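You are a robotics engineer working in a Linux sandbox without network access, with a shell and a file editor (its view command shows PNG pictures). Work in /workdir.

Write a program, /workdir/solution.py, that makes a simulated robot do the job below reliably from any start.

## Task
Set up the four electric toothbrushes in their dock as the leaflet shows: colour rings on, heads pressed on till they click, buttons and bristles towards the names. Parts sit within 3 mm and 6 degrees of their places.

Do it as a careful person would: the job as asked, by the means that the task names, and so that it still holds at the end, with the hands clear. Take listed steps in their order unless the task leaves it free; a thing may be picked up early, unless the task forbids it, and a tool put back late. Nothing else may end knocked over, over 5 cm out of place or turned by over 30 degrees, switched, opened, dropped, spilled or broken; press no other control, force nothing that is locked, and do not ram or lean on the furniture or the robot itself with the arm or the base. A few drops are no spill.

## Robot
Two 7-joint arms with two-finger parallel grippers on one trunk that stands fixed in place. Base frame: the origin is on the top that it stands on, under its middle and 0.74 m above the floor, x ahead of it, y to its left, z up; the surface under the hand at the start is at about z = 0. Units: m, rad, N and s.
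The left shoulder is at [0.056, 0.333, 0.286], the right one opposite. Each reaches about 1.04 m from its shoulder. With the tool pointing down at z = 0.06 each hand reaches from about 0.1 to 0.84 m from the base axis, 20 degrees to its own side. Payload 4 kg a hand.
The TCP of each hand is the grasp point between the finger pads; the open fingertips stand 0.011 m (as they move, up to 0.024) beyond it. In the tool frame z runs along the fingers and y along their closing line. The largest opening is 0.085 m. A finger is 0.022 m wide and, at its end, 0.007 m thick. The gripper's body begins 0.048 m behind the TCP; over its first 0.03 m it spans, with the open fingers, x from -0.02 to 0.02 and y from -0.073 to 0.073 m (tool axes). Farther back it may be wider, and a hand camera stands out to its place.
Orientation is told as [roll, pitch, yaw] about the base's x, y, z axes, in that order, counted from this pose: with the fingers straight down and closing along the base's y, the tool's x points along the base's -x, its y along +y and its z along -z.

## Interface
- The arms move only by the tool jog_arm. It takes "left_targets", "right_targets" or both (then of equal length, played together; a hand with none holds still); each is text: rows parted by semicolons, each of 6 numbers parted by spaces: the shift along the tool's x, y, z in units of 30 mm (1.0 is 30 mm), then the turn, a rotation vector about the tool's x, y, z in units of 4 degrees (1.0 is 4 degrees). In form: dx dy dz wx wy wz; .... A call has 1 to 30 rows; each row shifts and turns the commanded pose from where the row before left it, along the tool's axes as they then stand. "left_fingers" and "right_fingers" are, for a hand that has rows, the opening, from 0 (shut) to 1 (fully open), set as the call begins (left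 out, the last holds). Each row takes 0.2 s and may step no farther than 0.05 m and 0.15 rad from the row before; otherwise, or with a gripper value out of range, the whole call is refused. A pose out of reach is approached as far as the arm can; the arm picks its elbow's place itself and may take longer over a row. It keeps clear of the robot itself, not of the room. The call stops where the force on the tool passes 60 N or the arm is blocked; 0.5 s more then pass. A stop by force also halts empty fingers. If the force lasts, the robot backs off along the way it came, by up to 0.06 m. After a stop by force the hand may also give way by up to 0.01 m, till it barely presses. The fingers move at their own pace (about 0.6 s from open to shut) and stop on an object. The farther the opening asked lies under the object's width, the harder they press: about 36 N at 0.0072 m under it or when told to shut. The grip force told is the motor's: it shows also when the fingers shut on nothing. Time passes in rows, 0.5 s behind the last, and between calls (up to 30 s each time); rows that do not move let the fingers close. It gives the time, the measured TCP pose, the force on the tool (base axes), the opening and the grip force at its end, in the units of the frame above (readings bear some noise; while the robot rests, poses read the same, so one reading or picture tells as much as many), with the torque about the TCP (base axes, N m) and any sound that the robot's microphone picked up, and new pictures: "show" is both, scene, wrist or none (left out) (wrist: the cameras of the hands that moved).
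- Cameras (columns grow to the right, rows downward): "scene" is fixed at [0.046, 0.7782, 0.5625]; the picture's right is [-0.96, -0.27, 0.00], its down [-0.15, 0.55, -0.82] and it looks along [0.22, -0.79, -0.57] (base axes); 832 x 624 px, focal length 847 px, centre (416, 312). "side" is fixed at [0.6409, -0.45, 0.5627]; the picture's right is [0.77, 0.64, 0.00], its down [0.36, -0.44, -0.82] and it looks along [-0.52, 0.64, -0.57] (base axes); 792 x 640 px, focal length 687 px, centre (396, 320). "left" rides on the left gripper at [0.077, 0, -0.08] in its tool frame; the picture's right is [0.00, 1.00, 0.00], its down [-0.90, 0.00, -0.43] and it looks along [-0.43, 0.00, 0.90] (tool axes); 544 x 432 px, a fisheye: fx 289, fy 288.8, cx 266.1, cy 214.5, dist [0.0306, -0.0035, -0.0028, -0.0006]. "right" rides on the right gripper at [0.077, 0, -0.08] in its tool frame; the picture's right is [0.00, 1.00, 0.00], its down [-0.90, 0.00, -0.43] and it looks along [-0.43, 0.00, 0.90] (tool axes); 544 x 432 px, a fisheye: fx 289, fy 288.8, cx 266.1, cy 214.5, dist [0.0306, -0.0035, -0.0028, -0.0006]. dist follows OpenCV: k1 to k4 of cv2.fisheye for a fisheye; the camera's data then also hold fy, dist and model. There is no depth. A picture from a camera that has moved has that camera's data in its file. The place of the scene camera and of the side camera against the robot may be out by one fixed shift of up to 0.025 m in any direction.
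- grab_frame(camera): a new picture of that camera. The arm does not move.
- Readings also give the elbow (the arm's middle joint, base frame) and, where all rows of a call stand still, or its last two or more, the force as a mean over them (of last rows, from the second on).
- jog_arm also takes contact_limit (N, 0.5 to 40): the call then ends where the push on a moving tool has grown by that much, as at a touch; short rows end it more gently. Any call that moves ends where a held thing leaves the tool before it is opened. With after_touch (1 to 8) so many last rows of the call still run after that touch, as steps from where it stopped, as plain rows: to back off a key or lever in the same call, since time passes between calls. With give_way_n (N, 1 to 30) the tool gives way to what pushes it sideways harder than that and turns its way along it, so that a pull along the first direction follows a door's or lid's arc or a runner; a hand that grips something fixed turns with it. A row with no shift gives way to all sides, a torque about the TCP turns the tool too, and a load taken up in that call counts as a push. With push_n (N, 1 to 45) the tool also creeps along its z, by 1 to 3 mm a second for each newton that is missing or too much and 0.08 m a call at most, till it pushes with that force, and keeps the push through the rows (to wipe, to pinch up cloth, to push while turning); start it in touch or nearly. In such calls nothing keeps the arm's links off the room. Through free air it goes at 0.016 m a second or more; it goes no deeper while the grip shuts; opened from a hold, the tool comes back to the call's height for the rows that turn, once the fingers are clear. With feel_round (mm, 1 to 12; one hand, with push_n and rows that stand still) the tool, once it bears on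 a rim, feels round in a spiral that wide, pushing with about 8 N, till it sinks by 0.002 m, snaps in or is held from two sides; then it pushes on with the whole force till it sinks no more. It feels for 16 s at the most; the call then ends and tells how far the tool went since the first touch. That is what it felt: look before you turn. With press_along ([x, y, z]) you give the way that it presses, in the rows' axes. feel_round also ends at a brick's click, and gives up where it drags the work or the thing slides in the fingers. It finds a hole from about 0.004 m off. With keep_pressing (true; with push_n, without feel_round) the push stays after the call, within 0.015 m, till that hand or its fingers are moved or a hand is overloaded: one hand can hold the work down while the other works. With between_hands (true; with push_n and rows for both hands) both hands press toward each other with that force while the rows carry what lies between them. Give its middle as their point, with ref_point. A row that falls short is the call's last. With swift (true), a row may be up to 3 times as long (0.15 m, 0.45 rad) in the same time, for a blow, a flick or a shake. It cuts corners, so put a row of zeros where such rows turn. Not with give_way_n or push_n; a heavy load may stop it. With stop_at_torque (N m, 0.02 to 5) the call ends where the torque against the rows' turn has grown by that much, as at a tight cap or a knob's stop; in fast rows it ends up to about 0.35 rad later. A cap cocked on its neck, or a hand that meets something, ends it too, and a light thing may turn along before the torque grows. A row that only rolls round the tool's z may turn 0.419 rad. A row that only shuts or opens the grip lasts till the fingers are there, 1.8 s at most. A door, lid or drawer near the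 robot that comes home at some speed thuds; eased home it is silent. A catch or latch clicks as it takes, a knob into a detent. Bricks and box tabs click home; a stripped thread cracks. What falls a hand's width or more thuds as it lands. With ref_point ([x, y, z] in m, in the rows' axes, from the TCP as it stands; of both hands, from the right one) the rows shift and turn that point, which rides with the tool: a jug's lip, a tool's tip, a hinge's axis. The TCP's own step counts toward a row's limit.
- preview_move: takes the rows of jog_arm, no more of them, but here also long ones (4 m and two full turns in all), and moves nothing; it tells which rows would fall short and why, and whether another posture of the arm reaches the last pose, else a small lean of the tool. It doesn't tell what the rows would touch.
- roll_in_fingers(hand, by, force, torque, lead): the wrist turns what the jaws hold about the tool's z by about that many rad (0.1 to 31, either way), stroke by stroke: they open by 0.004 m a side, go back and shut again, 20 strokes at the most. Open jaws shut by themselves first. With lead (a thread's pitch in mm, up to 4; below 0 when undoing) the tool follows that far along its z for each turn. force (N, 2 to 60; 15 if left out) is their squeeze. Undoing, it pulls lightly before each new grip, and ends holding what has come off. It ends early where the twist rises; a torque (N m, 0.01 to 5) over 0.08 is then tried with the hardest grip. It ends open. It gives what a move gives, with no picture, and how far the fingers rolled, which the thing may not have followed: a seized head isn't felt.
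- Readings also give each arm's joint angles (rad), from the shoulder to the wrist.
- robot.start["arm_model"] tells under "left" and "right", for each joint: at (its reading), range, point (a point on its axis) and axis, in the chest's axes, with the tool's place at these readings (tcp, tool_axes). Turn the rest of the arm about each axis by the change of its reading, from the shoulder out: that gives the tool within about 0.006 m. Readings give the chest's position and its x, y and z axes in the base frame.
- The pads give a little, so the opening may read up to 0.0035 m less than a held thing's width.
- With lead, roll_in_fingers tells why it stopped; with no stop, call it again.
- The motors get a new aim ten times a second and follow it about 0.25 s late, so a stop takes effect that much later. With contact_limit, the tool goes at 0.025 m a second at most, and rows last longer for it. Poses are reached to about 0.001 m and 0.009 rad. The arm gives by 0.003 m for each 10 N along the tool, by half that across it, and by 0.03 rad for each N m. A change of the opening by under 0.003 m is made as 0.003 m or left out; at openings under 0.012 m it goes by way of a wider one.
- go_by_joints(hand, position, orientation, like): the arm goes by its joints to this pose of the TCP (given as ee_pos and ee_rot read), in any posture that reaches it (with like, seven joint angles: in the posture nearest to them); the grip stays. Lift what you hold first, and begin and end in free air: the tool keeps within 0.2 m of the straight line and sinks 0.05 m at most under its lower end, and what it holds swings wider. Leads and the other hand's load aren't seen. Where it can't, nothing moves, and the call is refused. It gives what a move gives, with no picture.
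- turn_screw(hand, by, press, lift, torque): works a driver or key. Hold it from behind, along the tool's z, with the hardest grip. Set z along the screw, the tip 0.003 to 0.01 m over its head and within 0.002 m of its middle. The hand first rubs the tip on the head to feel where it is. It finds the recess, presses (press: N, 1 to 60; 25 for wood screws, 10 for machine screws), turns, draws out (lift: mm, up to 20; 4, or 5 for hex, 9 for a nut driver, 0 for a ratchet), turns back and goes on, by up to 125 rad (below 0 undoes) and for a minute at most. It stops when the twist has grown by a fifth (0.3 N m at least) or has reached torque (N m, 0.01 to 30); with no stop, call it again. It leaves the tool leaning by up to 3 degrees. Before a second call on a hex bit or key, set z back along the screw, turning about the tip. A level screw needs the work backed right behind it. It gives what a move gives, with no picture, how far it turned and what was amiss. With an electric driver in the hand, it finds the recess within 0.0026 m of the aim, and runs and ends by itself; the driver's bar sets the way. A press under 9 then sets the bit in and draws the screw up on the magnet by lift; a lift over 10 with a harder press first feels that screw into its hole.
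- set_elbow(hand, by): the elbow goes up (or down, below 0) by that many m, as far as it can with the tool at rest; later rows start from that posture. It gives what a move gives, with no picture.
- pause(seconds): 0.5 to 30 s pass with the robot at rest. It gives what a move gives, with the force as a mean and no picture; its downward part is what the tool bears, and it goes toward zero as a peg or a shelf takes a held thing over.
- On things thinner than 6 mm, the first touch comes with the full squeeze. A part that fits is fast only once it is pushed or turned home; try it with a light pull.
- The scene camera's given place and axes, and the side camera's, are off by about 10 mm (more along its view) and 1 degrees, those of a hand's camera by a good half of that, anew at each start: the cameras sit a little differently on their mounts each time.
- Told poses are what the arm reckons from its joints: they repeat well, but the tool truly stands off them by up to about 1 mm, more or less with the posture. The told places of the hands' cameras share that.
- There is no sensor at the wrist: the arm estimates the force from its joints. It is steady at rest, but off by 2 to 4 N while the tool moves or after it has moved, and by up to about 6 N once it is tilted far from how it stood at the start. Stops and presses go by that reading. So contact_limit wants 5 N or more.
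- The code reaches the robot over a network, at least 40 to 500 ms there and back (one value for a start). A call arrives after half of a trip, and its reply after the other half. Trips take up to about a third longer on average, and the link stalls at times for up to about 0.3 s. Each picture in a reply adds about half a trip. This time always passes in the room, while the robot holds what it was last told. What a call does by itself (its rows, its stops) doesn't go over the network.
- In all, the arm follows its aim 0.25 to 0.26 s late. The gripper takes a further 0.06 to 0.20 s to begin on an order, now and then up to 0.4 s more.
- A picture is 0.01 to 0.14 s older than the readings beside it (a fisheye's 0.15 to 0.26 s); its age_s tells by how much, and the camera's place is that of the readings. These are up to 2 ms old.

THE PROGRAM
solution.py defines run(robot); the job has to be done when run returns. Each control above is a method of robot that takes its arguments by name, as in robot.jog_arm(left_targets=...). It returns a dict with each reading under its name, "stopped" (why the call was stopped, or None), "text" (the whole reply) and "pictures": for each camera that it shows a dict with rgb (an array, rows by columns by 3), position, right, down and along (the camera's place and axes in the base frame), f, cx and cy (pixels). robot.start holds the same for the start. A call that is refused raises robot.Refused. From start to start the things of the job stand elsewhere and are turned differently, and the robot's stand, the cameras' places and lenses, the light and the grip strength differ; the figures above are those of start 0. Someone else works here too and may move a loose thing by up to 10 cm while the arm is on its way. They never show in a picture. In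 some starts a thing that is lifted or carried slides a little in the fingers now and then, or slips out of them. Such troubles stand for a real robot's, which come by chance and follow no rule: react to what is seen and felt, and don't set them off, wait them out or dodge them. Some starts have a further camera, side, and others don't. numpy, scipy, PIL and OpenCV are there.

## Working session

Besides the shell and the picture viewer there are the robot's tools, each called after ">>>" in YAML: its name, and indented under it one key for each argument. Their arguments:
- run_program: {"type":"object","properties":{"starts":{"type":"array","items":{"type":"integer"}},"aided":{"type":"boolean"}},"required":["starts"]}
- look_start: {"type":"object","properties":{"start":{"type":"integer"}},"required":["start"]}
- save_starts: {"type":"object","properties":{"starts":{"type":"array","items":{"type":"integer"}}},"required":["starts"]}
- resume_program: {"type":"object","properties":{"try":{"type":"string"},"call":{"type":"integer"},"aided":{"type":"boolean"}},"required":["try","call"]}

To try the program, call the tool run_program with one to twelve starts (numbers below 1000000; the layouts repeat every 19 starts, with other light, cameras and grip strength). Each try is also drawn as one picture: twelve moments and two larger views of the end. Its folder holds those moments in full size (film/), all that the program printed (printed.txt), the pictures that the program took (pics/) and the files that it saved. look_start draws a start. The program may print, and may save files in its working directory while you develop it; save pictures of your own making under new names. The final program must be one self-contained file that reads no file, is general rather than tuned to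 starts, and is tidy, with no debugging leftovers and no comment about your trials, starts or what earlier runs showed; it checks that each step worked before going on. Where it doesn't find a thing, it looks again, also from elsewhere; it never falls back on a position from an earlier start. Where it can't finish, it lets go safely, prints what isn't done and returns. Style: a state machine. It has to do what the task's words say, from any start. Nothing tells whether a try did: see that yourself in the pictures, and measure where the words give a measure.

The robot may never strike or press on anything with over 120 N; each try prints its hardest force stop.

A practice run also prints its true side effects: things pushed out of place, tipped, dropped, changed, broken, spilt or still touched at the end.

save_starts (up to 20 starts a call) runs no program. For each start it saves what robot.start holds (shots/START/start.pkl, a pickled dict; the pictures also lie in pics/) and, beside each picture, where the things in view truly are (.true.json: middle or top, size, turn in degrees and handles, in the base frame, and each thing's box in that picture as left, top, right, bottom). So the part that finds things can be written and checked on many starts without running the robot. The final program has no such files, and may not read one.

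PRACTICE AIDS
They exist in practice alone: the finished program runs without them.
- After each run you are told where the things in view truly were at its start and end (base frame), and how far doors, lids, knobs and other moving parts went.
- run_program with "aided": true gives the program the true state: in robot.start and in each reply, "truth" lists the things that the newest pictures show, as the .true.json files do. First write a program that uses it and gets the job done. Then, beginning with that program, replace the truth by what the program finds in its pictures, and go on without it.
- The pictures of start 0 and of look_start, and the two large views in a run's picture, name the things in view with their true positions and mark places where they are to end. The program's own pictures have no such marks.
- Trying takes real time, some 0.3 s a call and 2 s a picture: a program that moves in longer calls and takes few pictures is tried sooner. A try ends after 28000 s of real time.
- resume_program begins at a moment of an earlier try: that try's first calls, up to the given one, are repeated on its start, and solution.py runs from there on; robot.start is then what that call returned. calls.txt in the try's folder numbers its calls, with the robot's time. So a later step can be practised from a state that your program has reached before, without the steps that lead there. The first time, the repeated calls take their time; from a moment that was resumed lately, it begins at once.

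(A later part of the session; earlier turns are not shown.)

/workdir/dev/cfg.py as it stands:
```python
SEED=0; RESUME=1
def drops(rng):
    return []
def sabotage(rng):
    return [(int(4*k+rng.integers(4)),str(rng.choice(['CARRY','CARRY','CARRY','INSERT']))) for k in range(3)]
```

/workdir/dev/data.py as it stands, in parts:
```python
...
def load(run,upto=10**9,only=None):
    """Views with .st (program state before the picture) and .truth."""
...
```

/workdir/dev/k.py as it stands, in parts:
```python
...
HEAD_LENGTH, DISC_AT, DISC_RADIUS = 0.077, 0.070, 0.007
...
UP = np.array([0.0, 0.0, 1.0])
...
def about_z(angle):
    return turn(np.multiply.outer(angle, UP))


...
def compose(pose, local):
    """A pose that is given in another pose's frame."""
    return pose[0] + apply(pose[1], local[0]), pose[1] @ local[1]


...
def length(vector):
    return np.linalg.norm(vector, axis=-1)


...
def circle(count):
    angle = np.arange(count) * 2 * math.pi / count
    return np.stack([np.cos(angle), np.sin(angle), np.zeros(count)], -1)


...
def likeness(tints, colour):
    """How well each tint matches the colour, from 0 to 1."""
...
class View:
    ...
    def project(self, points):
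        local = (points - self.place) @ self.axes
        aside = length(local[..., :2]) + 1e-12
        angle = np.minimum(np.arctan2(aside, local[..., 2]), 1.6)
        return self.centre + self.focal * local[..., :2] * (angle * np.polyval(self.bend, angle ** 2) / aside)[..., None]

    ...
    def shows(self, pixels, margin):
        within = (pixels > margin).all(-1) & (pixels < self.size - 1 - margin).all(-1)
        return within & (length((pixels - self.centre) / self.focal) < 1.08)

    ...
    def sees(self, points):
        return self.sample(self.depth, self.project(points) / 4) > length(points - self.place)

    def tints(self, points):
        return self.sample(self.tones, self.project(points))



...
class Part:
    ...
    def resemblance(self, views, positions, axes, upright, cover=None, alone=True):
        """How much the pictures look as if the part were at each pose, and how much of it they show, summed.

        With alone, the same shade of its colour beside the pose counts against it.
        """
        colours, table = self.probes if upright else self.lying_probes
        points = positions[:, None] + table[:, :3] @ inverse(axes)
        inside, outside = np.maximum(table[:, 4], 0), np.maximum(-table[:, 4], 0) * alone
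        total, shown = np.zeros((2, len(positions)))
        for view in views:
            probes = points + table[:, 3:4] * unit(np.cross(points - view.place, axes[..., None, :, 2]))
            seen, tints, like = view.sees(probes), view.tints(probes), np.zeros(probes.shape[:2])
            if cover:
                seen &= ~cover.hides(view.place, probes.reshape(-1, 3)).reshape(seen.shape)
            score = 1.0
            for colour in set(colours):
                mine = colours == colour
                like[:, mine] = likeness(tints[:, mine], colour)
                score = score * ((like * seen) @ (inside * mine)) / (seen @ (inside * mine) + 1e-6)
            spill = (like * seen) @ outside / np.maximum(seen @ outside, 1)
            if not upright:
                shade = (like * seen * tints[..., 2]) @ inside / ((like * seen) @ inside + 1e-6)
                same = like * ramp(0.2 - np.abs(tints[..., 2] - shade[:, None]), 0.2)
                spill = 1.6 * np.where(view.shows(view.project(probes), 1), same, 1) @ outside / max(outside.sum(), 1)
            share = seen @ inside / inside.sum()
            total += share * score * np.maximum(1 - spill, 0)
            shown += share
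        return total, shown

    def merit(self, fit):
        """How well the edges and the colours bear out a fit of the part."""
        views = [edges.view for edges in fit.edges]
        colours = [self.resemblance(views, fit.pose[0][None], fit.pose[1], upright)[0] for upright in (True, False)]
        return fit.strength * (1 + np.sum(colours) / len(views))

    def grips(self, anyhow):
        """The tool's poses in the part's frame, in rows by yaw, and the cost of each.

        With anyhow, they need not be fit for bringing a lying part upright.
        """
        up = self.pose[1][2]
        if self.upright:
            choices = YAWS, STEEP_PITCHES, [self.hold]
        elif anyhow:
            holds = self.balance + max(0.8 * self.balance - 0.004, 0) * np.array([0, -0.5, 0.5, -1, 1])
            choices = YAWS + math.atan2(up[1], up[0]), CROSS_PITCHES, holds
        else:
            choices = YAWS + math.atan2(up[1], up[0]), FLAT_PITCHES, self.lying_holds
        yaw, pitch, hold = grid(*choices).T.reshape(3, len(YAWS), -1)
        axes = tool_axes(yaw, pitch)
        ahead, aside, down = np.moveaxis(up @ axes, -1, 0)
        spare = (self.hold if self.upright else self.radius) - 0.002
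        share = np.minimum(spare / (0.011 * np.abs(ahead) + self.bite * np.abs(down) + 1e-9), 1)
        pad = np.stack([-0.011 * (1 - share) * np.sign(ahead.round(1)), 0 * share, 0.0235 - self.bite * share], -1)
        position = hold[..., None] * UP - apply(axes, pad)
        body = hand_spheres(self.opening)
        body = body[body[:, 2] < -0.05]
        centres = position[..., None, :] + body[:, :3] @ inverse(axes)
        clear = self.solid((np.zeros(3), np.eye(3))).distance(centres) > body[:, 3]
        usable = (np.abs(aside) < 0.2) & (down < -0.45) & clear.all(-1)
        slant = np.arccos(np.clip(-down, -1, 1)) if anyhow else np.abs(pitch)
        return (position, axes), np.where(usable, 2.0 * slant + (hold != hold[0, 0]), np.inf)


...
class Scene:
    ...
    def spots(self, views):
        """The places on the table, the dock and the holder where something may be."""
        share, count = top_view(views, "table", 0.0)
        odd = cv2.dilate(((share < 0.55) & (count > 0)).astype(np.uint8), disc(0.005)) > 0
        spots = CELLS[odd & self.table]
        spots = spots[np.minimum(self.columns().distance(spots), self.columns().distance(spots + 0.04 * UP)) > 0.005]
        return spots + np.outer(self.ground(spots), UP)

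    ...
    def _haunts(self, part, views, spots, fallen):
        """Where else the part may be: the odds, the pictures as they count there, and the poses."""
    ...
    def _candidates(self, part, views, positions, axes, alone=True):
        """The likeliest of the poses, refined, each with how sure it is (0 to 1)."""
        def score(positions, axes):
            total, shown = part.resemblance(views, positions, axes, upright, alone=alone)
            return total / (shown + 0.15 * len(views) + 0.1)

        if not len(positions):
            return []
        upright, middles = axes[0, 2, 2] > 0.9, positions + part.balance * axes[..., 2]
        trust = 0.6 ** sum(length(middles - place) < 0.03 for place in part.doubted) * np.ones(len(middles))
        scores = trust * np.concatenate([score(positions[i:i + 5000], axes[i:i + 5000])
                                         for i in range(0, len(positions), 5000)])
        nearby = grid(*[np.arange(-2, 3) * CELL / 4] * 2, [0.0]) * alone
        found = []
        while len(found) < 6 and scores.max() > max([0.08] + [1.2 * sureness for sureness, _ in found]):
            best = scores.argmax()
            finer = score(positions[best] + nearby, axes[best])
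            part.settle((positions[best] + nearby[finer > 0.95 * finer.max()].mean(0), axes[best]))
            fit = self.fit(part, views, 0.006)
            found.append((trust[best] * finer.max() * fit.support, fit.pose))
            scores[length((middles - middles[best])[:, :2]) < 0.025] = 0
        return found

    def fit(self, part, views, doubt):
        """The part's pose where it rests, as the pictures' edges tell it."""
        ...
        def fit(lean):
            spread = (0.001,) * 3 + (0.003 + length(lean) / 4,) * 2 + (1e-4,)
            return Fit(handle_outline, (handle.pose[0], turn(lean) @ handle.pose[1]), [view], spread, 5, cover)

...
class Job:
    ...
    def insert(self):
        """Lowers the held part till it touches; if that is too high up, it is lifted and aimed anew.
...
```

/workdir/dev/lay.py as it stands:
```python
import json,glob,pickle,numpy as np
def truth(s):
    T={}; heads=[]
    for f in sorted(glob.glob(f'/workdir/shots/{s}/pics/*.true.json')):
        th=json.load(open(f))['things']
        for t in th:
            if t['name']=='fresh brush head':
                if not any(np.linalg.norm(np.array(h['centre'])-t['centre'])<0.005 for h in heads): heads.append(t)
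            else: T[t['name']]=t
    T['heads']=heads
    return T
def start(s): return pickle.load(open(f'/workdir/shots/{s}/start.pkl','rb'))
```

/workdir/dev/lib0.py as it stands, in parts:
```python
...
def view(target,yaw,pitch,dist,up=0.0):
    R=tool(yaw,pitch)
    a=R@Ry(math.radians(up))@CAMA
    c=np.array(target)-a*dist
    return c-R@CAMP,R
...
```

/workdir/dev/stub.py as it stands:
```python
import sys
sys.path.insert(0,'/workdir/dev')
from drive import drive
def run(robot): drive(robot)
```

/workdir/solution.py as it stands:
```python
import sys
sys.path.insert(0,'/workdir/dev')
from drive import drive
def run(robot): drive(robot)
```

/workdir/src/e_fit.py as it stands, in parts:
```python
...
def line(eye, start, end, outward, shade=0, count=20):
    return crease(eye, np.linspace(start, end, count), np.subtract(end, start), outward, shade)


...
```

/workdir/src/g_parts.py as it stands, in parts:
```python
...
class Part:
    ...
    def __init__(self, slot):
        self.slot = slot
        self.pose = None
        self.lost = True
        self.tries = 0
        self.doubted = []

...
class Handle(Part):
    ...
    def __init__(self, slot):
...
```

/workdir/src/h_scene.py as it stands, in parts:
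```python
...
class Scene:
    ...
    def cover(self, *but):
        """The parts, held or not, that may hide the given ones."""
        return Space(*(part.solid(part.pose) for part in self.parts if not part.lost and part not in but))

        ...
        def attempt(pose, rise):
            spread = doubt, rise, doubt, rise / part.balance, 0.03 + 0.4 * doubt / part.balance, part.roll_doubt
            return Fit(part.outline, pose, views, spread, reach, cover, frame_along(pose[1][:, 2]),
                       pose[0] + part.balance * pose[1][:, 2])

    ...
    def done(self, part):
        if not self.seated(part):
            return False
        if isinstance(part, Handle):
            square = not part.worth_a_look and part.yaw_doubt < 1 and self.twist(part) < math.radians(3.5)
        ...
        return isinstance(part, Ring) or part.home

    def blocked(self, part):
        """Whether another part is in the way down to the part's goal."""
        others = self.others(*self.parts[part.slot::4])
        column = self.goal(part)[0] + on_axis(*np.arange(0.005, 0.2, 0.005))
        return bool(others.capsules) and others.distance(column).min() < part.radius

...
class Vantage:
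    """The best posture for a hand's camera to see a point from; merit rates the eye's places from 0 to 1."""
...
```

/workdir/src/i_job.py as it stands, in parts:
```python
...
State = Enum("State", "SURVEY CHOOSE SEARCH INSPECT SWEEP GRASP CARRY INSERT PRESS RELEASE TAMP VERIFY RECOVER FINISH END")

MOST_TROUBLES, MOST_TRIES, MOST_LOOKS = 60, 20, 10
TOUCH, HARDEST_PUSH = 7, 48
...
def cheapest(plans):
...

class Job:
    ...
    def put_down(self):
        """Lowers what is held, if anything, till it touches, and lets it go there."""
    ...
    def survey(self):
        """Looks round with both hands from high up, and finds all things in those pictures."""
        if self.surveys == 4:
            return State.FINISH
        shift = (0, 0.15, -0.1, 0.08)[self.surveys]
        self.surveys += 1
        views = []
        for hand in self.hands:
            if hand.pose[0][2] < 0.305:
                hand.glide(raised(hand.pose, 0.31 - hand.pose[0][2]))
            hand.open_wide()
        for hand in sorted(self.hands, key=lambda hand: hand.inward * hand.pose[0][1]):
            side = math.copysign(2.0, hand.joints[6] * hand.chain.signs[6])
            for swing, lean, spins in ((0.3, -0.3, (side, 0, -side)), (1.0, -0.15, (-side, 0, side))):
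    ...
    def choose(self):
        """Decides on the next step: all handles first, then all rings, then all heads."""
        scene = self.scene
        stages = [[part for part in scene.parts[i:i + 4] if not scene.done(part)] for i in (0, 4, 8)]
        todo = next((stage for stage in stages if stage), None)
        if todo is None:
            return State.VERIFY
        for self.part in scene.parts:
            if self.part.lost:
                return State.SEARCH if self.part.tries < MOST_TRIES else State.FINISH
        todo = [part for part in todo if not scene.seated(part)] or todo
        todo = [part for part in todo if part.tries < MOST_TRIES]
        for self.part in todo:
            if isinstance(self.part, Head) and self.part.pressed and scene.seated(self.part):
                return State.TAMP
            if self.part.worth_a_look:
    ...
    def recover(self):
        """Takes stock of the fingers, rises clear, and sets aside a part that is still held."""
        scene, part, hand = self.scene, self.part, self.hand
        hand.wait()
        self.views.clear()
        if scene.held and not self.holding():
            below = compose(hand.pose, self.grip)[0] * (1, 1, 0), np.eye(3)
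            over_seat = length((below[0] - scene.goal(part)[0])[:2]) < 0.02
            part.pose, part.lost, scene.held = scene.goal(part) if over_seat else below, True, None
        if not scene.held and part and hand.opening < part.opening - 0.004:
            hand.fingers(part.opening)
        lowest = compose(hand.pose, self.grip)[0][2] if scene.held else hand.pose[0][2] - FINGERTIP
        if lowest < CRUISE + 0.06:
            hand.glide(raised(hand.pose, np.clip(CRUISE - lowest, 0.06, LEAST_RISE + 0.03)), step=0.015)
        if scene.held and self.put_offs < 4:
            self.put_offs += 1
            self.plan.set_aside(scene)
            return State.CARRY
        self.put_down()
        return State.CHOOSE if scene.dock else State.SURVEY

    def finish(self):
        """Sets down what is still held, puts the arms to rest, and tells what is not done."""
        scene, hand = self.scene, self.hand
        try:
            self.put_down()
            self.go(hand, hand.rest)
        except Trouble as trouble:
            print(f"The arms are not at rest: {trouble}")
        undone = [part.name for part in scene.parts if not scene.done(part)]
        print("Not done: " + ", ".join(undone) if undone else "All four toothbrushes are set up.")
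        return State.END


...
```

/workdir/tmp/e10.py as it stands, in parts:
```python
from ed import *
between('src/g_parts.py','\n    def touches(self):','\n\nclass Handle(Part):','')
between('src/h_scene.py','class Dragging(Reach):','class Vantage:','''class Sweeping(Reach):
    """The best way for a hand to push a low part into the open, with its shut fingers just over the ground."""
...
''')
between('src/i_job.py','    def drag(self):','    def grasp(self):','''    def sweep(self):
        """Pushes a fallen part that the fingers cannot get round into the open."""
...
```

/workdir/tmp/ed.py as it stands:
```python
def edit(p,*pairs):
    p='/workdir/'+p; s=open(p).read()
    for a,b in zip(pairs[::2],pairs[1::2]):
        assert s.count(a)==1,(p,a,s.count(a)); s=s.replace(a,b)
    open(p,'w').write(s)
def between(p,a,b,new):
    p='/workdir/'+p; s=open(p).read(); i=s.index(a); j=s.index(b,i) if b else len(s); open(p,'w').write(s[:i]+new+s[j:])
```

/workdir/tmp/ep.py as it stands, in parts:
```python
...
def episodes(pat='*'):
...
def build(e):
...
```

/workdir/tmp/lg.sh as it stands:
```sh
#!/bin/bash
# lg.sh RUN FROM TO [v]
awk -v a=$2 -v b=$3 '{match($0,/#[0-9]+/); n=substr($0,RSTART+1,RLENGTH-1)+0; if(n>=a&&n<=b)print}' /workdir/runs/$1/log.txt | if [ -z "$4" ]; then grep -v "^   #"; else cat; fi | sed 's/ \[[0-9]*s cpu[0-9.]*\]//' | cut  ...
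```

```bash
cd /workdir; sed -n 1,133p src/d_view.py
```

```text
# ---------------------------------------------------------------- pictures

# Each colour as its hue, the leeway in hue (both in degrees), and its ranges of saturation and lightness.
COLOURS = {
    "table": (-38, 15, 0.19, 0.65, -1.4, 1.0),
    "wood": (-72, 24, 0.11, 0.45, 0.25, 9),
    "white": (0, 999, -1, 0.19, 0.10, 9),
    "black": (0, 999, -1, 0.24, -9, -0.1),
    "pink": (20, 18, 0.16, 9, -0.6, 9),
    "green": (-138, 28, 0.22, 9, -1.0, 9),
    "red": (-10, 14, 0.48, 9, -1.4, 0.7),
    "purple": (50, 20, 0.24, 9, -1.0, 0.9),
    "yellow": (-77, 17, 0.36, 9, -0.9, 1.0),
    "blue": (120, 26, 0.16, 9, -1.0, 0.75),
    "bristle": (158, 22, 0.17, 9, -0.9, 9),
}
# Weights under which the change in tint from a handle's body to its grey panel sums to more than 1.
PANEL_STEPS = {"black": (0, 0, 2.4), "white": (0, 0, -5.9), "pink": (-7.8, -2.9, 0), "green": (5.3, 4.8, 0)}
TABLE_TINT = np.array([0.27, -0.21, 0.0])


def ramp(value, width):
    return np.clip(0.5 + value / width, 0, 1)


def likeness(tints, colour):
    """How well each tint matches the colour, from 0 to 1."""
    hue, leeway, palest, fullest, darkest, lightest = COLOURS[colour]
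    red, blue, light = np.moveaxis(tints, -1, 0)
    saturation = np.hypot(red, blue)
    off = np.abs(np.degrees(wrap(np.arctan2(blue, red) - math.radians(hue))))
    return (ramp(leeway - off, 8) * ramp(saturation - palest, 0.08) * ramp(fullest - saturation, 0.08)
            * ramp(light - darkest, 0.3) * ramp(lightest - light, 0.3))


class View:
    """One picture of a hand's camera, with the place that it was taken from."""

    def __init__(self, picture, hand):
        self.hand = hand
        self.rgb = np.asarray(picture["rgb"])
        self.opening = hand.opening
        self.focal = np.array([picture["f"], picture.get("fy", picture["f"])])
        self.centre = np.array([picture["cx"], picture["cy"]])
        self.bend = np.append(np.asarray(picture["dist"], float)[::-1], 1.0)
        axes = turn(turn_of(np.array([picture["right"], picture["down"], picture["along"]]).T @ CAMERA_AXES.T))
        self.tool = picture["position"] - axes @ CAMERA_PLACE, axes
        self.size = np.array(self.rgb.shape[1::-1])
        self.light = cv2.GaussianBlur((self.rgb / np.float32(255)) ** 2.2, (0, 0), 0.7)
        self.gripper = Space()
        for middle, half in hand_boxes(hand.opening):
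            self.gripper.add_box(self.tool[0] + axes @ middle, axes, half)
        self.lattice = grid(np.arange(0.0, self.size[1], 4), np.arange(0.0, self.size[0], 4))[:, ::-1]
        self.screens = self.depth = self.tones = None

    @property
    def place(self):
        shift, spin = self.hand.mount
        return self.tool[0] + self.tool[1] @ (OPEN_TIP + shift + spin @ (CAMERA_PLACE - OPEN_TIP))

    @property
    def axes(self):
        return self.tool[1] @ self.hand.mount[1] @ CAMERA_AXES

    def project(self, points):
        local = (points - self.place) @ self.axes
        aside = length(local[..., :2]) + 1e-12
        angle = np.minimum(np.arctan2(aside, local[..., 2]), 1.6)
        return self.centre + self.focal * local[..., :2] * (angle * np.polyval(self.bend, angle ** 2) / aside)[..., None]

    def rays(self, pixels):
        flat = (pixels - self.centre) / self.focal
        angle = bent = length(flat) + 1e-12
        for _ in range(5):
            angle = bent / np.polyval(self.bend, angle ** 2)
        local = np.concatenate([flat * (np.sin(angle) / bent)[..., None], np.cos(angle)[..., None]], -1)
        return local @ self.axes.T

    def shows(self, pixels, margin):
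        within = (pixels > margin).all(-1) & (pixels < self.size - 1 - margin).all(-1)
        return within & (length((pixels - self.centre) / self.focal) < 1.08)

    def on_level(self, pixels, height):
        """Where the pixels' rays meet the level plane at that height."""
        rays = self.rays(pixels)
        return self.place + rays * ((height - self.place[2]) / np.minimum(rays[..., 2:], -0.02))

    @staticmethod
    def sample(image, pixels):
        """The image's values at the pixels, zero outside of it."""
        flat = pixels.reshape(-1, 2).astype(np.float32)
        padded = np.concatenate([flat, np.zeros((1024 - len(flat) % 1024, 2), np.float32)]).reshape(-1, 1024, 2)
        values = cv2.remap(image, padded, None, cv2.INTER_LINEAR).reshape((-1,) + image.shape[2:])
        return values[:len(flat)].reshape(pixels.shape[:-1] + image.shape[2:])

    def screen(self, space):
        """Notes what stands in the camera's way, besides its own gripper."""
        depth = Space(space, self.gripper).depth(self.place, self.rays(self.lattice))
        depth = np.where(self.shows(self.lattice, -1), np.minimum(depth, 3.0), 0).astype(np.float32)
        self.depth = cv2.erode(depth.reshape(math.ceil(self.size[1] / 4), -1), np.ones((3, 3)))
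        self.screens = space
        if self.tones is None:
            self.tones = self._tones()

    def past(self, space):
        """The same picture, with more things in the camera's way."""
        view = copy.copy(self)
        view.screen(Space(self.screens, space))
        return view

    def _tones(self):
        """Red and blue against green, and lightness, with the table as the reference for the light's cast and strength.

        Highlights are bleached, and have less of the cast.
        """
        logs = np.log(cv2.GaussianBlur(self.rgb.astype(np.float32), (0, 0), 0.7) + 8)
        tint = np.dstack([logs[..., 0] - logs[..., 1], logs[..., 2] - logs[..., 1], logs.mean(-1)])
        spots = self.on_level(self.lattice, 0.0)
        values = tint[::4, ::4].reshape(-1, 3)[self.sees(spots) & (length(spots - WORKPLACE) < 0.45)]
        brown = values[(values[:, 0] > 0.17) & (values[:, 1] < -0.1) & (np.abs(values[:, :2].sum(1)) < 0.22)]
        if len(brown) > 300:
            self.hand.table_tint = np.median(brown, 0)
        unbleached = np.where([True, True, False], np.clip(2 * (5.55 - tint[..., 2:]), 0, 1), 1)
        return (tint - unbleached * (self.hand.table_tint - TABLE_TINT)).astype(np.float32)

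    def sees(self, points):
        return self.sample(self.depth, self.project(points) / 4) > length(points - self.place)

    def tints(self, points):
        return self.sample(self.tones, self.project(points))
```

```bash
cd /workdir/tmp; export OPENBLAS_NUM_THREADS=1; sed -i 's/        if key in done: continue/        if key in done and run[:3]!="020": continue/' y2.py; timeout 250 python y2.py 020_start65; cat > y5.py <<'E'
"""lying head candidates: sureness, bristle evidence, truth"""
from ep import *
R=[]
for n,e in enumerate(x for x in episodes() if x['i']>=8):
    if n%2!=int(sys.argv[1]): continue
    sc,p,W=build(e); last=p.pose; p.tries=2
    T=[np.array(x['centre']) for v in W for x in v.truth if 'fresh' in x['name'] and x['tilt']>30]
    for j in (1,3):
        if j>len(W): continue
        V=W[:j]; p.lost=True; p.pose=last; p.doubted=[]
        odds,seen,poses=list(sc._haunts(p,V,sc.spots(V),True))[-1]
        for s,pose in sc._candidates(p,seen,*poses):
            mid=pose[0]+pose[1][:,2]*0.0385; ok=bool(T) and min(length(mid-t) for t in T)<0.01
            pts=pose[0]+(np.concatenate([r*circle(12)+z*UP for r in(0.005,0.009) for z in (0.067,0.072)]))@pose[1].T
            b=[float((likeness(v.tints(pts),'bristle')*v.sees(pts)).max()) for v in seen if v.sees(pts).mean()>0.5]
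            tot,sh=p.resemblance(seen,pose[0][None],pose[1],True)
            R.append((ok,s,max(b,default=-1),float(tot[0]/(sh[0]+1e-6)),e['tag'],j))
pickle.dump(R,open(f'y5_{sys.argv[1]}.pkl','wb'))
E
(timeout 320 python y5.py 0 & timeout 320 python y5.py 1; wait); python - <<'E'
import pickle
R=pickle.load(open('y5_0.pkl','rb'))+pickle.load(open('y5_1.pkl','rb'))
for ok in (True,False):
    print(ok,' '.join(f'{s:.2f}/{b:.1f}/{r:.1f}'.replace('0.','.') for o,s,b,r,t,j in sorted(R,key=lambda r:-r[1]) if o==ok and s>0.06))
E
```

```text
020_start65 21
True .78/1.0/1.0 .74/1.0/.9 .73/1.0/.7 .72/1.0/.8 .72/1.0/1.0 .72/1.0/.7 .71/1.0/.8 .71/1.0/1.0 .70/1.0/.5 .70/1.0/1.0 .70/1.0/.7 .69/1.0/.5 .69/1.0/.5 .68/1.0/.0 .68/1.0/.2 .67/1.0/.2 .67/1.0/.8 .67/1.0/.0 .66/1.0/.5 .66/1.0/.3 .66/1.0/.8 .65/.2/.0 .65/1.0/.7 .64/1.0/.9 .64/1.0/1.0 .64/1.0/.6 .63/.0/.0 .63/1.0/1.0 .63/1.0/.3 .63/1.0/1.0 .63/1.0/.3 .62/.0/.0 .62/.0/.0 .62/1.0/.7 .62/-1.0/.5 .61/1.0/.3 .61/1.0/.3 .61/1.0/.8 .61/1.0/.6 .61/1.0/.5 .60/1.0/.5 .60/1.0/.6 .60/1.0/.8 .59/1.0/.5 .59/1.0/.5 .59/1.0/.6 .59/1.0/.0 .59/1.0/1.0 .59/.9/.0 .58/1.0/.6 .58/.0/.0 .58/.6/.1 .58/1.0/.7 .58/1.0/.7 .57/.0/.0 .57/1.0/1.0 .57/1.0/.7 .56/.4/.0 .56/1.0/.4 .56/1.0/.1 .56/1.0/.2 .56/1.0/.2 .55/1.0/.1 .55/1.0/.2 .55/1.0/.5 .55/.3/.0 .54/1.0/.5 .54/1.0/.2 .53/1.0/.8 .53/1.0/.7 .52/1.0/.2 .52/1.0/.2 .52/1.0/.1 .51/1.0/.4 .51/1.0/.3 .50/1.0/.4 .50/1.0/.2 .50/.9/.0 .50/1.0/.8 .50/1.0/.1 .49/1.0/.7 .49/1.0/.6 .48/1.0/.0 .48/1.0/.6 .47/1.0/.7 .47/1.0/.2 .47/1.0/.1 .46/1.0/.6 .46/1.0/.3 .46/.0/.0 .45/1.0/.5 .45/1.0/.3 .44/1.0/.3 .44/.0/.0 .43/1.0/1.0 .41/.0/.0 .41/.0/.0 .41/1.0/.3 .41/1.0/.9 .40/1.0/.1 .37/1.0/.0 .37/1.0/.0 .35/.0/.0 .34/.0/.0 .34/.0/.0 .33/1.0/.0 .33/.0/.0 .33/.0/.0 .32/.0/.0 .29/.0/.0
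False .58/.0/.0 .57/.0/.0 .56/.0/.0 .54/-1.0/.0 .52/-1.0/.0 .51/1.0/.5 .51/1.0/.3 .50/1.0/.2 .50/.0/.0 .49/1.0/.0 .49/1.0/.1 .48/.0/.0 .48/-1.0/.0 .48/-1.0/.0 .48/.0/.0 .48/1.0/.3 .48/.0/.0 .47/.0/.0 .47/1.0/.3 .47/.7/.0 .46/-1.0/.0 .46/.0/.0 .46/.3/.0 .46/-1.0/.0 .46/-1.0/.0 .46/-1.0/.0 .46/.0/.0 .44/-1.0/.0 .44/-1.0/.0 .44/-1.0/.0 .44/-1.0/.0 .44/-1.0/.0 .43/.0/.0 .43/.0/.0 .42/.0/.0 .42/1.0/.0 .42/.0/.0 .42/.0/.0 .41/.0/.0 .41/-1.0/.0 .41/-1.0/.0 .41/-1.0/.0 .40/.0/.0 .40/.0/.0 .40/-1.0/.0 .40/.0/.0 .40/1.0/.2 .39/.0/.0 .39/-1.0/.0 .39/-1.0/.0 .39/.0/.0 .39/.0/.0 .38/.0/.0 .38/1.0/.5 .38/.0/.0 .38/.0/.0 .38/.0/.0 .38/.0/.0 .38/1.0/.2 .38/.0/.0 .38/.0/.0 .38/.0/.0 .38/1.0/1.0 .37/1.0/.5 .37/1.0/.0 .37/-1.0/.0 .37/.0/.0 .36/.0/.0 .36/.7/.0 .36/.0/.0 .36/-1.0/.0 .36/.0/.0 .36/.0/.0 .36/-1.0/.4 .36/.0/.0 .35/.0/.0 .35/1.0/.1 .35/.0/.0 .35/-1.0/.0 .35/-1.0/.0 .34/1.0/.6 .34/.0/.0 .34/1.0/.1 .34/.0/.0 .34/.0/.0 .33/.0/.0 .33/.0/.0 .33/.0/.0 .33/-1.0/.0 .33/.1/.0 .33/.0/.0 .33/.0/.0 .33/.0/.0 .32/.0/.0 .32/1.0/.2 .32/.0/.0 .31/.0/.0 .31/.3/.0 .31/.0/.0 .31/.0/.0 .31/.0/.0 .31/-1.0/.0 .31/-1.0/.0 .31/1.0/.3 .30/.0/.0 .30/.0/.0 .30/-1.0/.0 .30/.0/.0 .30/.0/.0 .30/.4/.3 .30/.0/.0 .30/.0/.0 .30/.0/.0 .30/.0/.0 .30/.0/.0 .30/.4/.3 .29/.0/.0 .29/.0/.0 .29/.2/.0 .28/-1.0/.0 .28/.0/.0 .28/.0/.0 .28/.0/.0 .28/.0/.0 .28/.0/.0 .28/.0/.0 .28/.0/.0 .27/.0/.0 .27/.0/.0 .27/.4/.2 .27/.0/.0 .27/.0/.0 .26/.0/.0 .26/-1.0/.0 .26/.0/.0 .26/.0/.0 .26/.0/.0 .25/.0/.0 .25/-1.0/.0 .25/-1.0/.0 .25/-1.0/.0 .25/-1.0/.0 .24/.0/.0 .24/.0/.0 .24/.0/.0 .24/.0/.0 .24/.0/.0 .23/-1.0/.0 .23/.2/.2 .23/.0/.0 .23/.0/.0 .21/.0/.0 .21/.0/.0 .20/.0/.0 .20/.0/.0 .19/.0/.0 .19/.0/.0 .19/.0/.0
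```

```bash
cd /workdir/tmp; export OPENBLAS_NUM_THREADS=1; (timeout 570 python y4.py 8 12 '*' q > o1.txt 2>&1 & timeout 570 python y4.py 0 8 '*' q > o2.txt 2>&1; wait); cat o1.txt o2.txt
```

```text
(no output)
```

```bash
cd /workdir/tmp; head -8 old.py; mkdir -p kA; cp ../dev/k.py kA/k.py; cat > e11.py <<'E'
from ed import *
edit('src/g_parts.py','''    def merit(self, fit):
''','''    def likelihood(self, views, pose):
        """How much of a find is left, from 0 to 1, after a look for details that the probes leave out."""
        return 1.0

    def merit(self, fit):
''',
'''                spill = 1.6 * np.where(view.shows(view.project(probes), 1), same, 1) @ outside / max(outside.sum(), 1)
''','''                same = np.where(view.shows(view.project(probes), 1), same * (0.5 + 0.5 * seen), 1)
                spill = 1.6 * same @ outside / max(outside.sum(), 1)
''',
'''    def grips(self, anyhow):
        """A standing head''','''    def likelihood(self, views, pose):
        """Much that is white and thin looks like a lying head, but for the bristles."""
        tuft = compose(pose, (np.concatenate([0.005 * circle(12), 0.009 * circle(12)]) + DISC_AT * UP, np.eye(3)))[0]
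        bristles = max((likeness(view.tints(tuft), "bristle") * view.sees(tuft)).max() for view in views)
        return 1.0 if self.upright else 0.45 + 0.55 * bristles

    def grips(self, anyhow):
        """A standing head''')
edit('src/h_scene.py','''            found.append((trust[best] * finer.max() * fit.support, fit.pose))
''','''            found.append((trust[best] * finer.max() * fit.support * part.likelihood(views, fit.pose), fit.pose))
''')
E
python e11.py; cat ../src/*.py > ../dev/k.py; export OPENBLAS_NUM_THREADS=1; nohup python y4.py 0 12 > o1.txt 2>&1 &
cd /workdir/tmp; export OPENBLAS_NUM_THREADS=1; nohup python -c "
import sys; sys.path.insert(0,'/workdir/tmp/kA'); import k; sys.argv=['y4.py','0','12']; exec(open('y4.py').read().replace('a.png','b.png'))" > o2.txt 2>&1 &
sleep 2; echo started
```

```text
import sys; sys.path[:0]=['/workdir/dev','/workdir/tmp']
from data import *; from k import *; from mont import mont; import lg
class FH:
    def __init__(s,side): s.side=side; s.mount=np.zeros(6); s.opening=0.085
def old(run):
    L=lg.load(run); H={s:FH(s) for s in('left','right')}; V=[]
    for l in L:
        if l['cam'] not in H: V.append(None); continue
started
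```

```bash
cd /workdir/tmp; W=170 ./sum.sh 020_start65 790 1000 | cut -c1-200 | head -40
```

```text
#796-796 He2 left c5.0 p15L ; #796-806 DRAG He2 TROUBLE the head of the pink brush was not felt
#809-814 SEARCH He2
#814-818 SEARCH He3
#818-818 He2 left c4.2 p34L ; #832-837 INSERT He2 TROUBLE stopped in row 2 (left hand): the force on the tool passed its
gap 0.5; REL (0,-2,6,-93°,tilt90/88)
#848-851 SEARCH He2
#851-851 He2 left c3.4 p34L ; #865-899 INSERT He2 TROUBLE the head of the pink brush does not go in
gap 1.2; REL (-1,0,6,-92°,tilt90/88)
#912-942 SEARCH Ri3 Ri3(1,-1,0)
#942-944 SEARCH He2
#944-946 INSPECT Ha3; #946-946 Ha3 right c1.6 p0 ; #946-953 GRASP Ha3 TROUBLE the hand met something on its way down to the green handle
#955-955 Ha3 right c2.0 p0 ; #955-962 GRASP Ha3 TROUBLE the hand met something on its way down to the green handle
#964-964 Ha3 right c2.1 p0 ; #964-971 GRASP Ha3 TROUBLE the hand met something on its way down to the green handle
#973-973 Ha3 right c1.7 p0 ; #973-980 GRASP Ha3 TROUBLE the hand met something on its way down to the green handle
#982-982 Ha3 right c1.9 p0 ; #982-989 GRASP Ha3 TROUBLE the hand met something on its way down to the green handle
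#991-991 Ha3 right c1.6 p0 ; #991-998 GRASP Ha3 TROUBLE the hand met something on its way down to the green handle
#1000-1000 Ha3 right c1.7 p0 ; #1000-1007 GRASP Ha3 TROUBLE the hand met something on its way down to the green handle
```

```bash
cd /workdir/tmp; cat > e12.py <<'E'
from ed import *
edit('src/i_job.py','''        if self.surveys == 4:
            return State.FINISH
        shift = (0, 0.15, -0.1, 0.08)[self.surveys]
''','''        if self.surveys == MOST_SURVEYS:
            return State.FINISH
        shift = (0, 0.15, -0.1, 0.08)[self.surveys % 4]
''',
'MOST_TROUBLES, MOST_TRIES, MOST_LOOKS = 60, 20, 10','MOST_TROUBLES, MOST_TRIES, MOST_LOOKS, MOST_SURVEYS = 60, 20, 10, 8',
'''        """Takes stock of the fingers, rises clear, and sets aside a part that is still held."""
''','''        """Takes stock of the fingers, rises clear, and sets aside a part that is still held.

        After a run of setbacks, all that is not yet done is looked for anew.
        """
''',
'''        self.put_down()
        return State.CHOOSE if scene.dock else State.SURVEY
''','''        self.put_down()
        if scene.dock and scene.setbacks % 6:
            return State.CHOOSE
        for part in scene.undone():
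            part.lost = True
        return State.SURVEY
''',
'''        undone = [part.name for part in scene.parts if not scene.done(part)]
''','''        undone = [part.name for part in scene.undone()]
''',
'''        stages = [[part for part in scene.parts[i:i + 4] if not scene.done(part)] for i in (0, 4, 8)]
        todo = next((stage for stage in stages if stage), None)
        if todo is None:
            return State.VERIFY
''','''        undone = scene.undone()
        if not undone:
            return State.VERIFY
        todo = [part for part in undone if type(part) is type(undone[0])]
''')
edit('src/h_scene.py','''    def blocked(self, part):
''','''    def undone(self):
        return [part for part in self.parts if not self.done(part)]

    def blocked(self, part):
''')
E
python e12.py; sleep 420; cat o1.txt | cut -c1-150; echo; cat o2.txt | cut -c1-150
```

```text
14.42#280 He0 z7 t93 | X[-2 -8  1] t89 s.41 | [ 1 -2  1] t87 s.54 | [ 0 -2  1] t87 s.67
14.47#433 He0 z221 t9 | X[  -1 -247  -42] t89 s.47 | X[-320  166 -213] t89 s.13 | X[-76 137 -27] t89 s.12
14.47#518 Ha0 z106 t11 | X[-25  11 -53] t70 s.40 | [ 0  0 -2] t11 s.44 | [ 0  0 -2] t11 s.43
14.47#533 Ri0 z164 t0 | X[ -86 -141 -155] t76 s.48 | X[  -8   11 -117] t106 s.13 | X[  10  -33 -144] t92 s.13
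14.47#553 He2 z221 t10 | X[179 -92 -42] t89 s.38 | [-1  1  5] t0 s.20 | [-1  1  5] t0 s.18
16.45#242 Ri2 z4 t0 | [ 1 -2  0] t0 s.43 | [0 0 0] t0 s.31
16.45#529 He0 z7 t86 | [ 0 -4  1] t88 s.27 | [ 1 -1  3] t88 s.26 | [ 1 -1  3] t88 s.25
16.51#516 He2 z7 t90 | X[49 14 31] t0 s.28 | [-1  1  1] t88 s.55

14.47#433 He0 z221 t9 | X[   4 -263  -42] t90 s.48 | X[-58 128  -8] t113 s.31 | X[-76 137 -27] t89 s.26
14.47#518 Ha0 z106 t11 | X[-25  11 -53] t70 s.40 | [ 0  0 -2] t11 s.44 | [ 0  0 -2] t11 s.43
14.47#533 Ri0 z164 t0 | X[ -86 -141 -155] t76 s.48 | X[  -8   11 -117] t106 s.13 | X[  10  -33 -144] t92 s.13
14.47#553 He2 z221 t10 | X[188 -59 -42] t89 s.39 | X[-79 156 -25] t89 s.29 | X[  74   54 -192] t133 s.30
14.47#610 He3 z7 t90 | X[-4 18  1] t88 s.54 | [4 2 0] t90 s.49 | [3 2 1] t91 s.60
16.45#242 Ri2 z4 t0 | [ 1 -2  0] t0 s.43 | [0 0 0] t0 s.31
16.51#516 He2 z7 t90 | X[-11  -7   1] t88 s.50 | [-1  1  1] t88 s.53
```

```bash
cd /workdir; awk 'length>120 {print FILENAME":"FNR": "$0}' src/*.py; tail -n +9 tmp/o1.txt | cut -c1-150; echo; tail -n +8 tmp/o2.txt | cut -c1-150
```

```text
src/d_view.py:71:         return self.centre + self.focal * local[..., :2] * (angle * np.polyval(self.bend, angle ** 2) / aside)[..., None]
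src/e_fit.py:37:     return np.column_stack([radius * np.cos(angle), radius * np.sin(angle), heights, across, np.full(len(angle), shade)])
src/e_fit.py:66:         peaks = np.where((middle >= left) & (middle > right), middle, 0) * 7 / (colours[:, 3:-3].mean(-1) + 0.004) ** 0.75
src/e_fit.py:152:                           + [line(eye, corner - 0.005 * UP, corner - 0.02 * UP, (-1, 0, 0), -1, 10) for corner in corners])
src/g_parts.py:244:         points = position + 0.0135 * spokes[:, None] + np.outer([PANEL_TOP - 0.005, PANEL_TOP + 0.005], self.pose[1][:, 2])
src/h_scene.py:134:         radii = np.interp(steps + part.balance, np.array(part.bulk)[:, :2].ravel(), np.repeat(np.array(part.bulk)[:, 2], 2))
src/h_scene.py:265:         best = max((attempt((position, axes @ about_z(roll)), rise) for position, axes, rise in zip(positions, frames, rises)
src/h_scene.py:462:         super().__init__(scene, hand, part, part.opening if part.upright else max(part.opening, 0.032), *part.grips(aside))
src/i_job.py:5: State = Enum("State", "SURVEY CHOOSE SEARCH INSPECT SWEEP GRASP CARRY INSERT PRESS RELEASE TAMP VERIFY RECOVER FINISH END")
src/i_job.py:82:         vantage = cheapest(Vantage(self.scene, hand, target, fresh_merit, self.scene.cover(*but)) for hand in self.hands)
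16.56#67 Ha1 z25 t106 | X[137 -71  21] t103 s.37 | [ 1 -1 -1] t105 s.67
16.60#97 Ha1 z12 t91 | X[-30  -5   1] t90 s.52 | [0 0 1] t91 s.73
16.62#117 Ha1 z105 t0 | X[-2 12 -1] t9 s.43 | [ 1 -2  0] t0 s.45 | [ 1 -2  0] t0 s.43
16.62#389 Ri0 z24 t0 | [2 0 0] t0 s.15 | LOST | [0 0 0] t0 s.28
16.62#566 Ri2 z8 t95 | X[ 1 -1 -4] t0 s.49 | [-1 -2  1] t75 s.46 | [-1 -2  1] t75 s.37
17.64#267 Ha1 z19 t86 | X[10  3 -6] t90 s.40 | [ 1  0 -1] t86 s.57 | [ 1  1 -4] t89 s.50
17.66#106 He0 z7 t90 | X[ 9  1 19] t93 s.45 | X[ 7  0 17] t97 s.34 | X[-1  2 20] t95 s.34
17.66#155 He1 z30 t82 | [ 1  1 -5] t80 s.44 | [1 0 2] t83 s.30 | [-1 -3  1] t89 s.46
17.66#235 He3 z7 t93 | X[-24 120  31] t0 s.37 | [-1  0  1] t89 s.56 | [0 0 1] t85 s.48
17.67#130 Ri0 z8 t95 | X[-10  -2  -4] t0 s.39 | [2 1 0] t82 s.39 | [ 2 -2  0] t102 s.29
17.67#206 He2 z8 t85 | [ 0 -1  0] t88 s.25 | [-1  0  1] t89 s.52 | [ 1 -2  1] t88 s.56

16.56#67 Ha1 z25 t106 | X[129 -68  30] t94 s.45 | [ 1 -1 -1] t105 s.69
16.60#97 Ha1 z12 t91 | X[-30  -5   1] t90 s.52 | [0 0 1] t91 s.73
16.62#81 Ha1 z25 t82 | X[ 4  5 -5] t86 s.54 | [ 1 -2  0] t83 s.69
16.62#117 Ha1 z105 t0 | X[-2 12 -1] t9 s.43 | [ 1 -2  0] t0 s.45 | [ 1 -2  0] t0 s.43
16.62#389 Ri0 z24 t0 | [2 0 0] t0 s.15 | LOST | [0 0 0] t0 s.28
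16.62#566 Ri2 z8 t95 | X[ 1 -1 -4] t0 s.49 | [-1 -2  1] t75 s.46 | [-1 -2  1] t75 s.37
17.64#267 Ha1 z19 t86 | X[10  3 -6] t90 s.40 | [ 1  0 -1] t86 s.57 | [ 1  1 -4] t89 s.50
17.66#106 He0 z7 t90 | X[14 -2 21] t70 s.48 | X[ 7  0 17] t97 s.34 | X[ 0  3 22] t96 s.35
17.66#235 He3 z7 t93 | X[ 47 129 -12] t70 s.58 | [-2 -1  1] t88 s.53 | [-1 -1  2] t90 s.47
17.67#130 Ri0 z8 t95 | X[-10  -2  -4] t0 s.39 | [2 1 0] t82 s.39 | [ 2 -2  0] t102 s.29
17.68#175 Ri1 z8 t95 | [ 1 -1  0] t100 s.46 | [1 0 0] t80 s.41 | [ 0 -1  1] t94 s.32
```

```bash
cd /workdir; sed -n '33,37p;62,67p;147,152p' src/e_fit.py
```

```text
    seen = np.abs(cosine) < 0.97
    angle = math.atan2(eye[1], eye[0]) + np.outer([1, -1], np.arccos(cosine[seen])).ravel()
    radius, slope, heights = (np.tile(values[seen], 2) for values in (radius, slope, heights))
    across = unit(np.column_stack([np.cos(angle), np.sin(angle), -slope]))
    return np.column_stack([radius * np.cos(angle), radius * np.sin(angle), heights, across, np.full(len(angle), shade)])
        colours = self.view.sample(self.view.light, self.pixels[:, None] + self.normal[:, None] * steps[:, None])
        fall = colours[:, :-4] - colours[:, 4:]
        strength = np.where(shade[:, None] == 0, length(fall), shade[:, None] * fall.sum(-1) / math.sqrt(3))
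        left, middle, right, steps = strength[:, :-2], strength[:, 1:-1], strength[:, 2:], steps[3:-3]
        peaks = np.where((middle >= left) & (middle > right), middle, 0) * 7 / (colours[:, 3:-3].mean(-1) + 0.004) ** 0.75
        best = (np.sqrt(np.abs(peaks)) * np.sign(peaks) * np.exp(-0.5 * (steps / reach) ** 2)).argmax(1)

def finger_outline(eye):
    """The end and the far side of each open finger's pad."""
    corners = [np.array([-0.0114, side * 0.043, 0.0105]) for side in (1, -1)]
    return np.concatenate([line(eye, corner + (0.004, 0, 0), corner + (0.017, 0, 0), UP, -1, 10) for corner in corners]
                          + [line(eye, corner - 0.005 * UP, corner - 0.02 * UP, (-1, 0, 0), -1, 10) for corner in corners])
```

```bash
cd /workdir/tmp; cat > e13.py <<'E'
from ed import *
edit('src/d_view.py','''        return self.centre + self.focal * local[..., :2] * (angle * np.polyval(self.bend, angle ** 2) / aside)[..., None]
''','''        bent = angle * np.polyval(self.bend, angle ** 2)
        return self.centre + self.focal * local[..., :2] * (bent / aside)[..., None]
''')
edit('src/e_fit.py','''    return np.column_stack([radius * np.cos(angle), radius * np.sin(angle), heights, across, np.full(len(angle), shade)])
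''','''    shades = np.full(len(angle), shade)
    return np.column_stack([radius * np.cos(angle), radius * np.sin(angle), heights, across, shades])
''','''        peaks = np.where((middle >= left) & (middle > right), middle, 0) * 7 / (colours[:, 3:-3].mean(-1) + 0.004) ** 0.75
''','''        brightness = colours[:, 3:-3].mean(-1) + 0.004
        peaks = np.where((middle >= left) & (middle > right), middle, 0) * 7 / brightness ** 0.75
''','''    return np.concatenate([line(eye, corner + (0.004, 0, 0), corner + (0.017, 0, 0), UP, -1, 10) for corner in corners]
                          + [line(eye, corner - 0.005 * UP, corner - 0.02 * UP, (-1, 0, 0), -1, 10) for corner in corners])
''','''    ends = [line(eye, corner + (0.004, 0, 0), corner + (0.017, 0, 0), UP, -1, 10) for corner in corners]
    sides = [line(eye, corner - 0.005 * UP, corner - 0.02 * UP, (-1, 0, 0), -1, 10) for corner in corners]
    return np.concatenate(ends + sides)
''')
edit('src/g_parts.py','''        points = position + 0.0135 * spokes[:, None] + np.outer([PANEL_TOP - 0.005, PANEL_TOP + 0.005], self.pose[1][:, 2])
''','''        levels = np.outer([PANEL_TOP - 0.005, PANEL_TOP + 0.005], self.pose[1][:, 2])
        points = position + 0.0135 * spokes[:, None] + levels
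''')
edit('src/h_scene.py','''        radii = np.interp(steps + part.balance, np.array(part.bulk)[:, :2].ravel(), np.repeat(np.array(part.bulk)[:, 2], 2))
''','''        bulk = np.array(part.bulk)
        radii = np.interp(steps + part.balance, bulk[:, :2].ravel(), np.repeat(bulk[:, 2], 2))
''','''        best = max((attempt((position, axes @ about_z(roll)), rise) for position, axes, rise in zip(positions, frames, rises)
                    for roll in part.rolls[::3]), key=part.merit)
''','''        best = max((attempt((position, axes @ about_z(roll)), rise)
                    for position, axes, rise in zip(positions, frames, rises) for roll in part.rolls[::3]),
                   key=part.merit)
''','''        super().__init__(scene, hand, part, part.opening if part.upright else max(part.opening, 0.032), *part.grips(aside))
''','''        opening = part.opening if part.upright else max(part.opening, 0.032)
        super().__init__(scene, hand, part, opening, *part.grips(aside))
''')
edit('src/i_job.py','''State = Enum("State", "SURVEY CHOOSE SEARCH INSPECT SWEEP GRASP CARRY INSERT PRESS RELEASE TAMP VERIFY RECOVER FINISH END")
''','''State = Enum("State", "SURVEY CHOOSE SEARCH INSPECT SWEEP GRASP CARRY INSERT PRESS RELEASE TAMP VERIFY RECOVER "
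                      "FINISH END")
''','''        vantage = cheapest(Vantage(self.scene, hand, target, fresh_merit, self.scene.cover(*but)) for hand in self.hands)
''','''        cover = self.scene.cover(*but)
        vantage = cheapest(Vantage(self.scene, hand, target, fresh_merit, cover) for hand in self.hands)
''')
E
python e13.py; cd ..; awk 'length>120 {print FILENAME":"FNR": "$0}' src/*.py; sleep 400; tail -n +20 tmp/o1.txt | cut -c1-150; echo; tail -n 2 tmp/o2.txt | cut -c1-150
```

```text
17.68#175 Ri1 z8 t95 | [ 1 -1  0] t100 s.46 | [1 0 0] t80 s.41 | [ 0 -1  1] t94 s.32
17.69#132 Ri0 z8 t95 | X[ 1 -2 -4] t0 s.57 | X[ 1 -1 -4] t0 s.39 | [-2  0  1] t74 s.38
2.65#747 Ri3 z164 t0 | [ 0  0 -1] t0 s.33 | LOST | [ 0  0 -1] t0 s.18
2.65#912 Ri3 z164 t0 | X[ 455 -294 -156] t70 s.42 | [ 0  0 -1] t0 s.22 | [ 0  0 -1] t8 s.28
ok/lost/wrong by views [[101, 0, 16], [95, 2, 4], [62, 0, 3]] slowest 22.4s

2.65#912 Ri3 z164 t0 | X[ 455 -294 -156] t70 s.42 | [ 0  0 -1] t0 s.22 | [ 0  0 -1] t8 s.28
ok/lost/wrong by views [[99, 0, 18], [94, 1, 6], [61, 0, 4]] slowest 19.5s
```

```bash
cd /workdir; cat src/*.py > dev/k.py; sed -i 's/RESUME=1/RESUME=0/' dev/cfg.py; cp dev/stub.py solution.py; python -c "
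import sys; sys.path.insert(0,'dev'); import drive; print('ok')"; df -h /workdir | tail -1; du -sh runs
```

```text
ok
/dev/vda        252G  5.1G   77G   7% /
2.3G	runs
```

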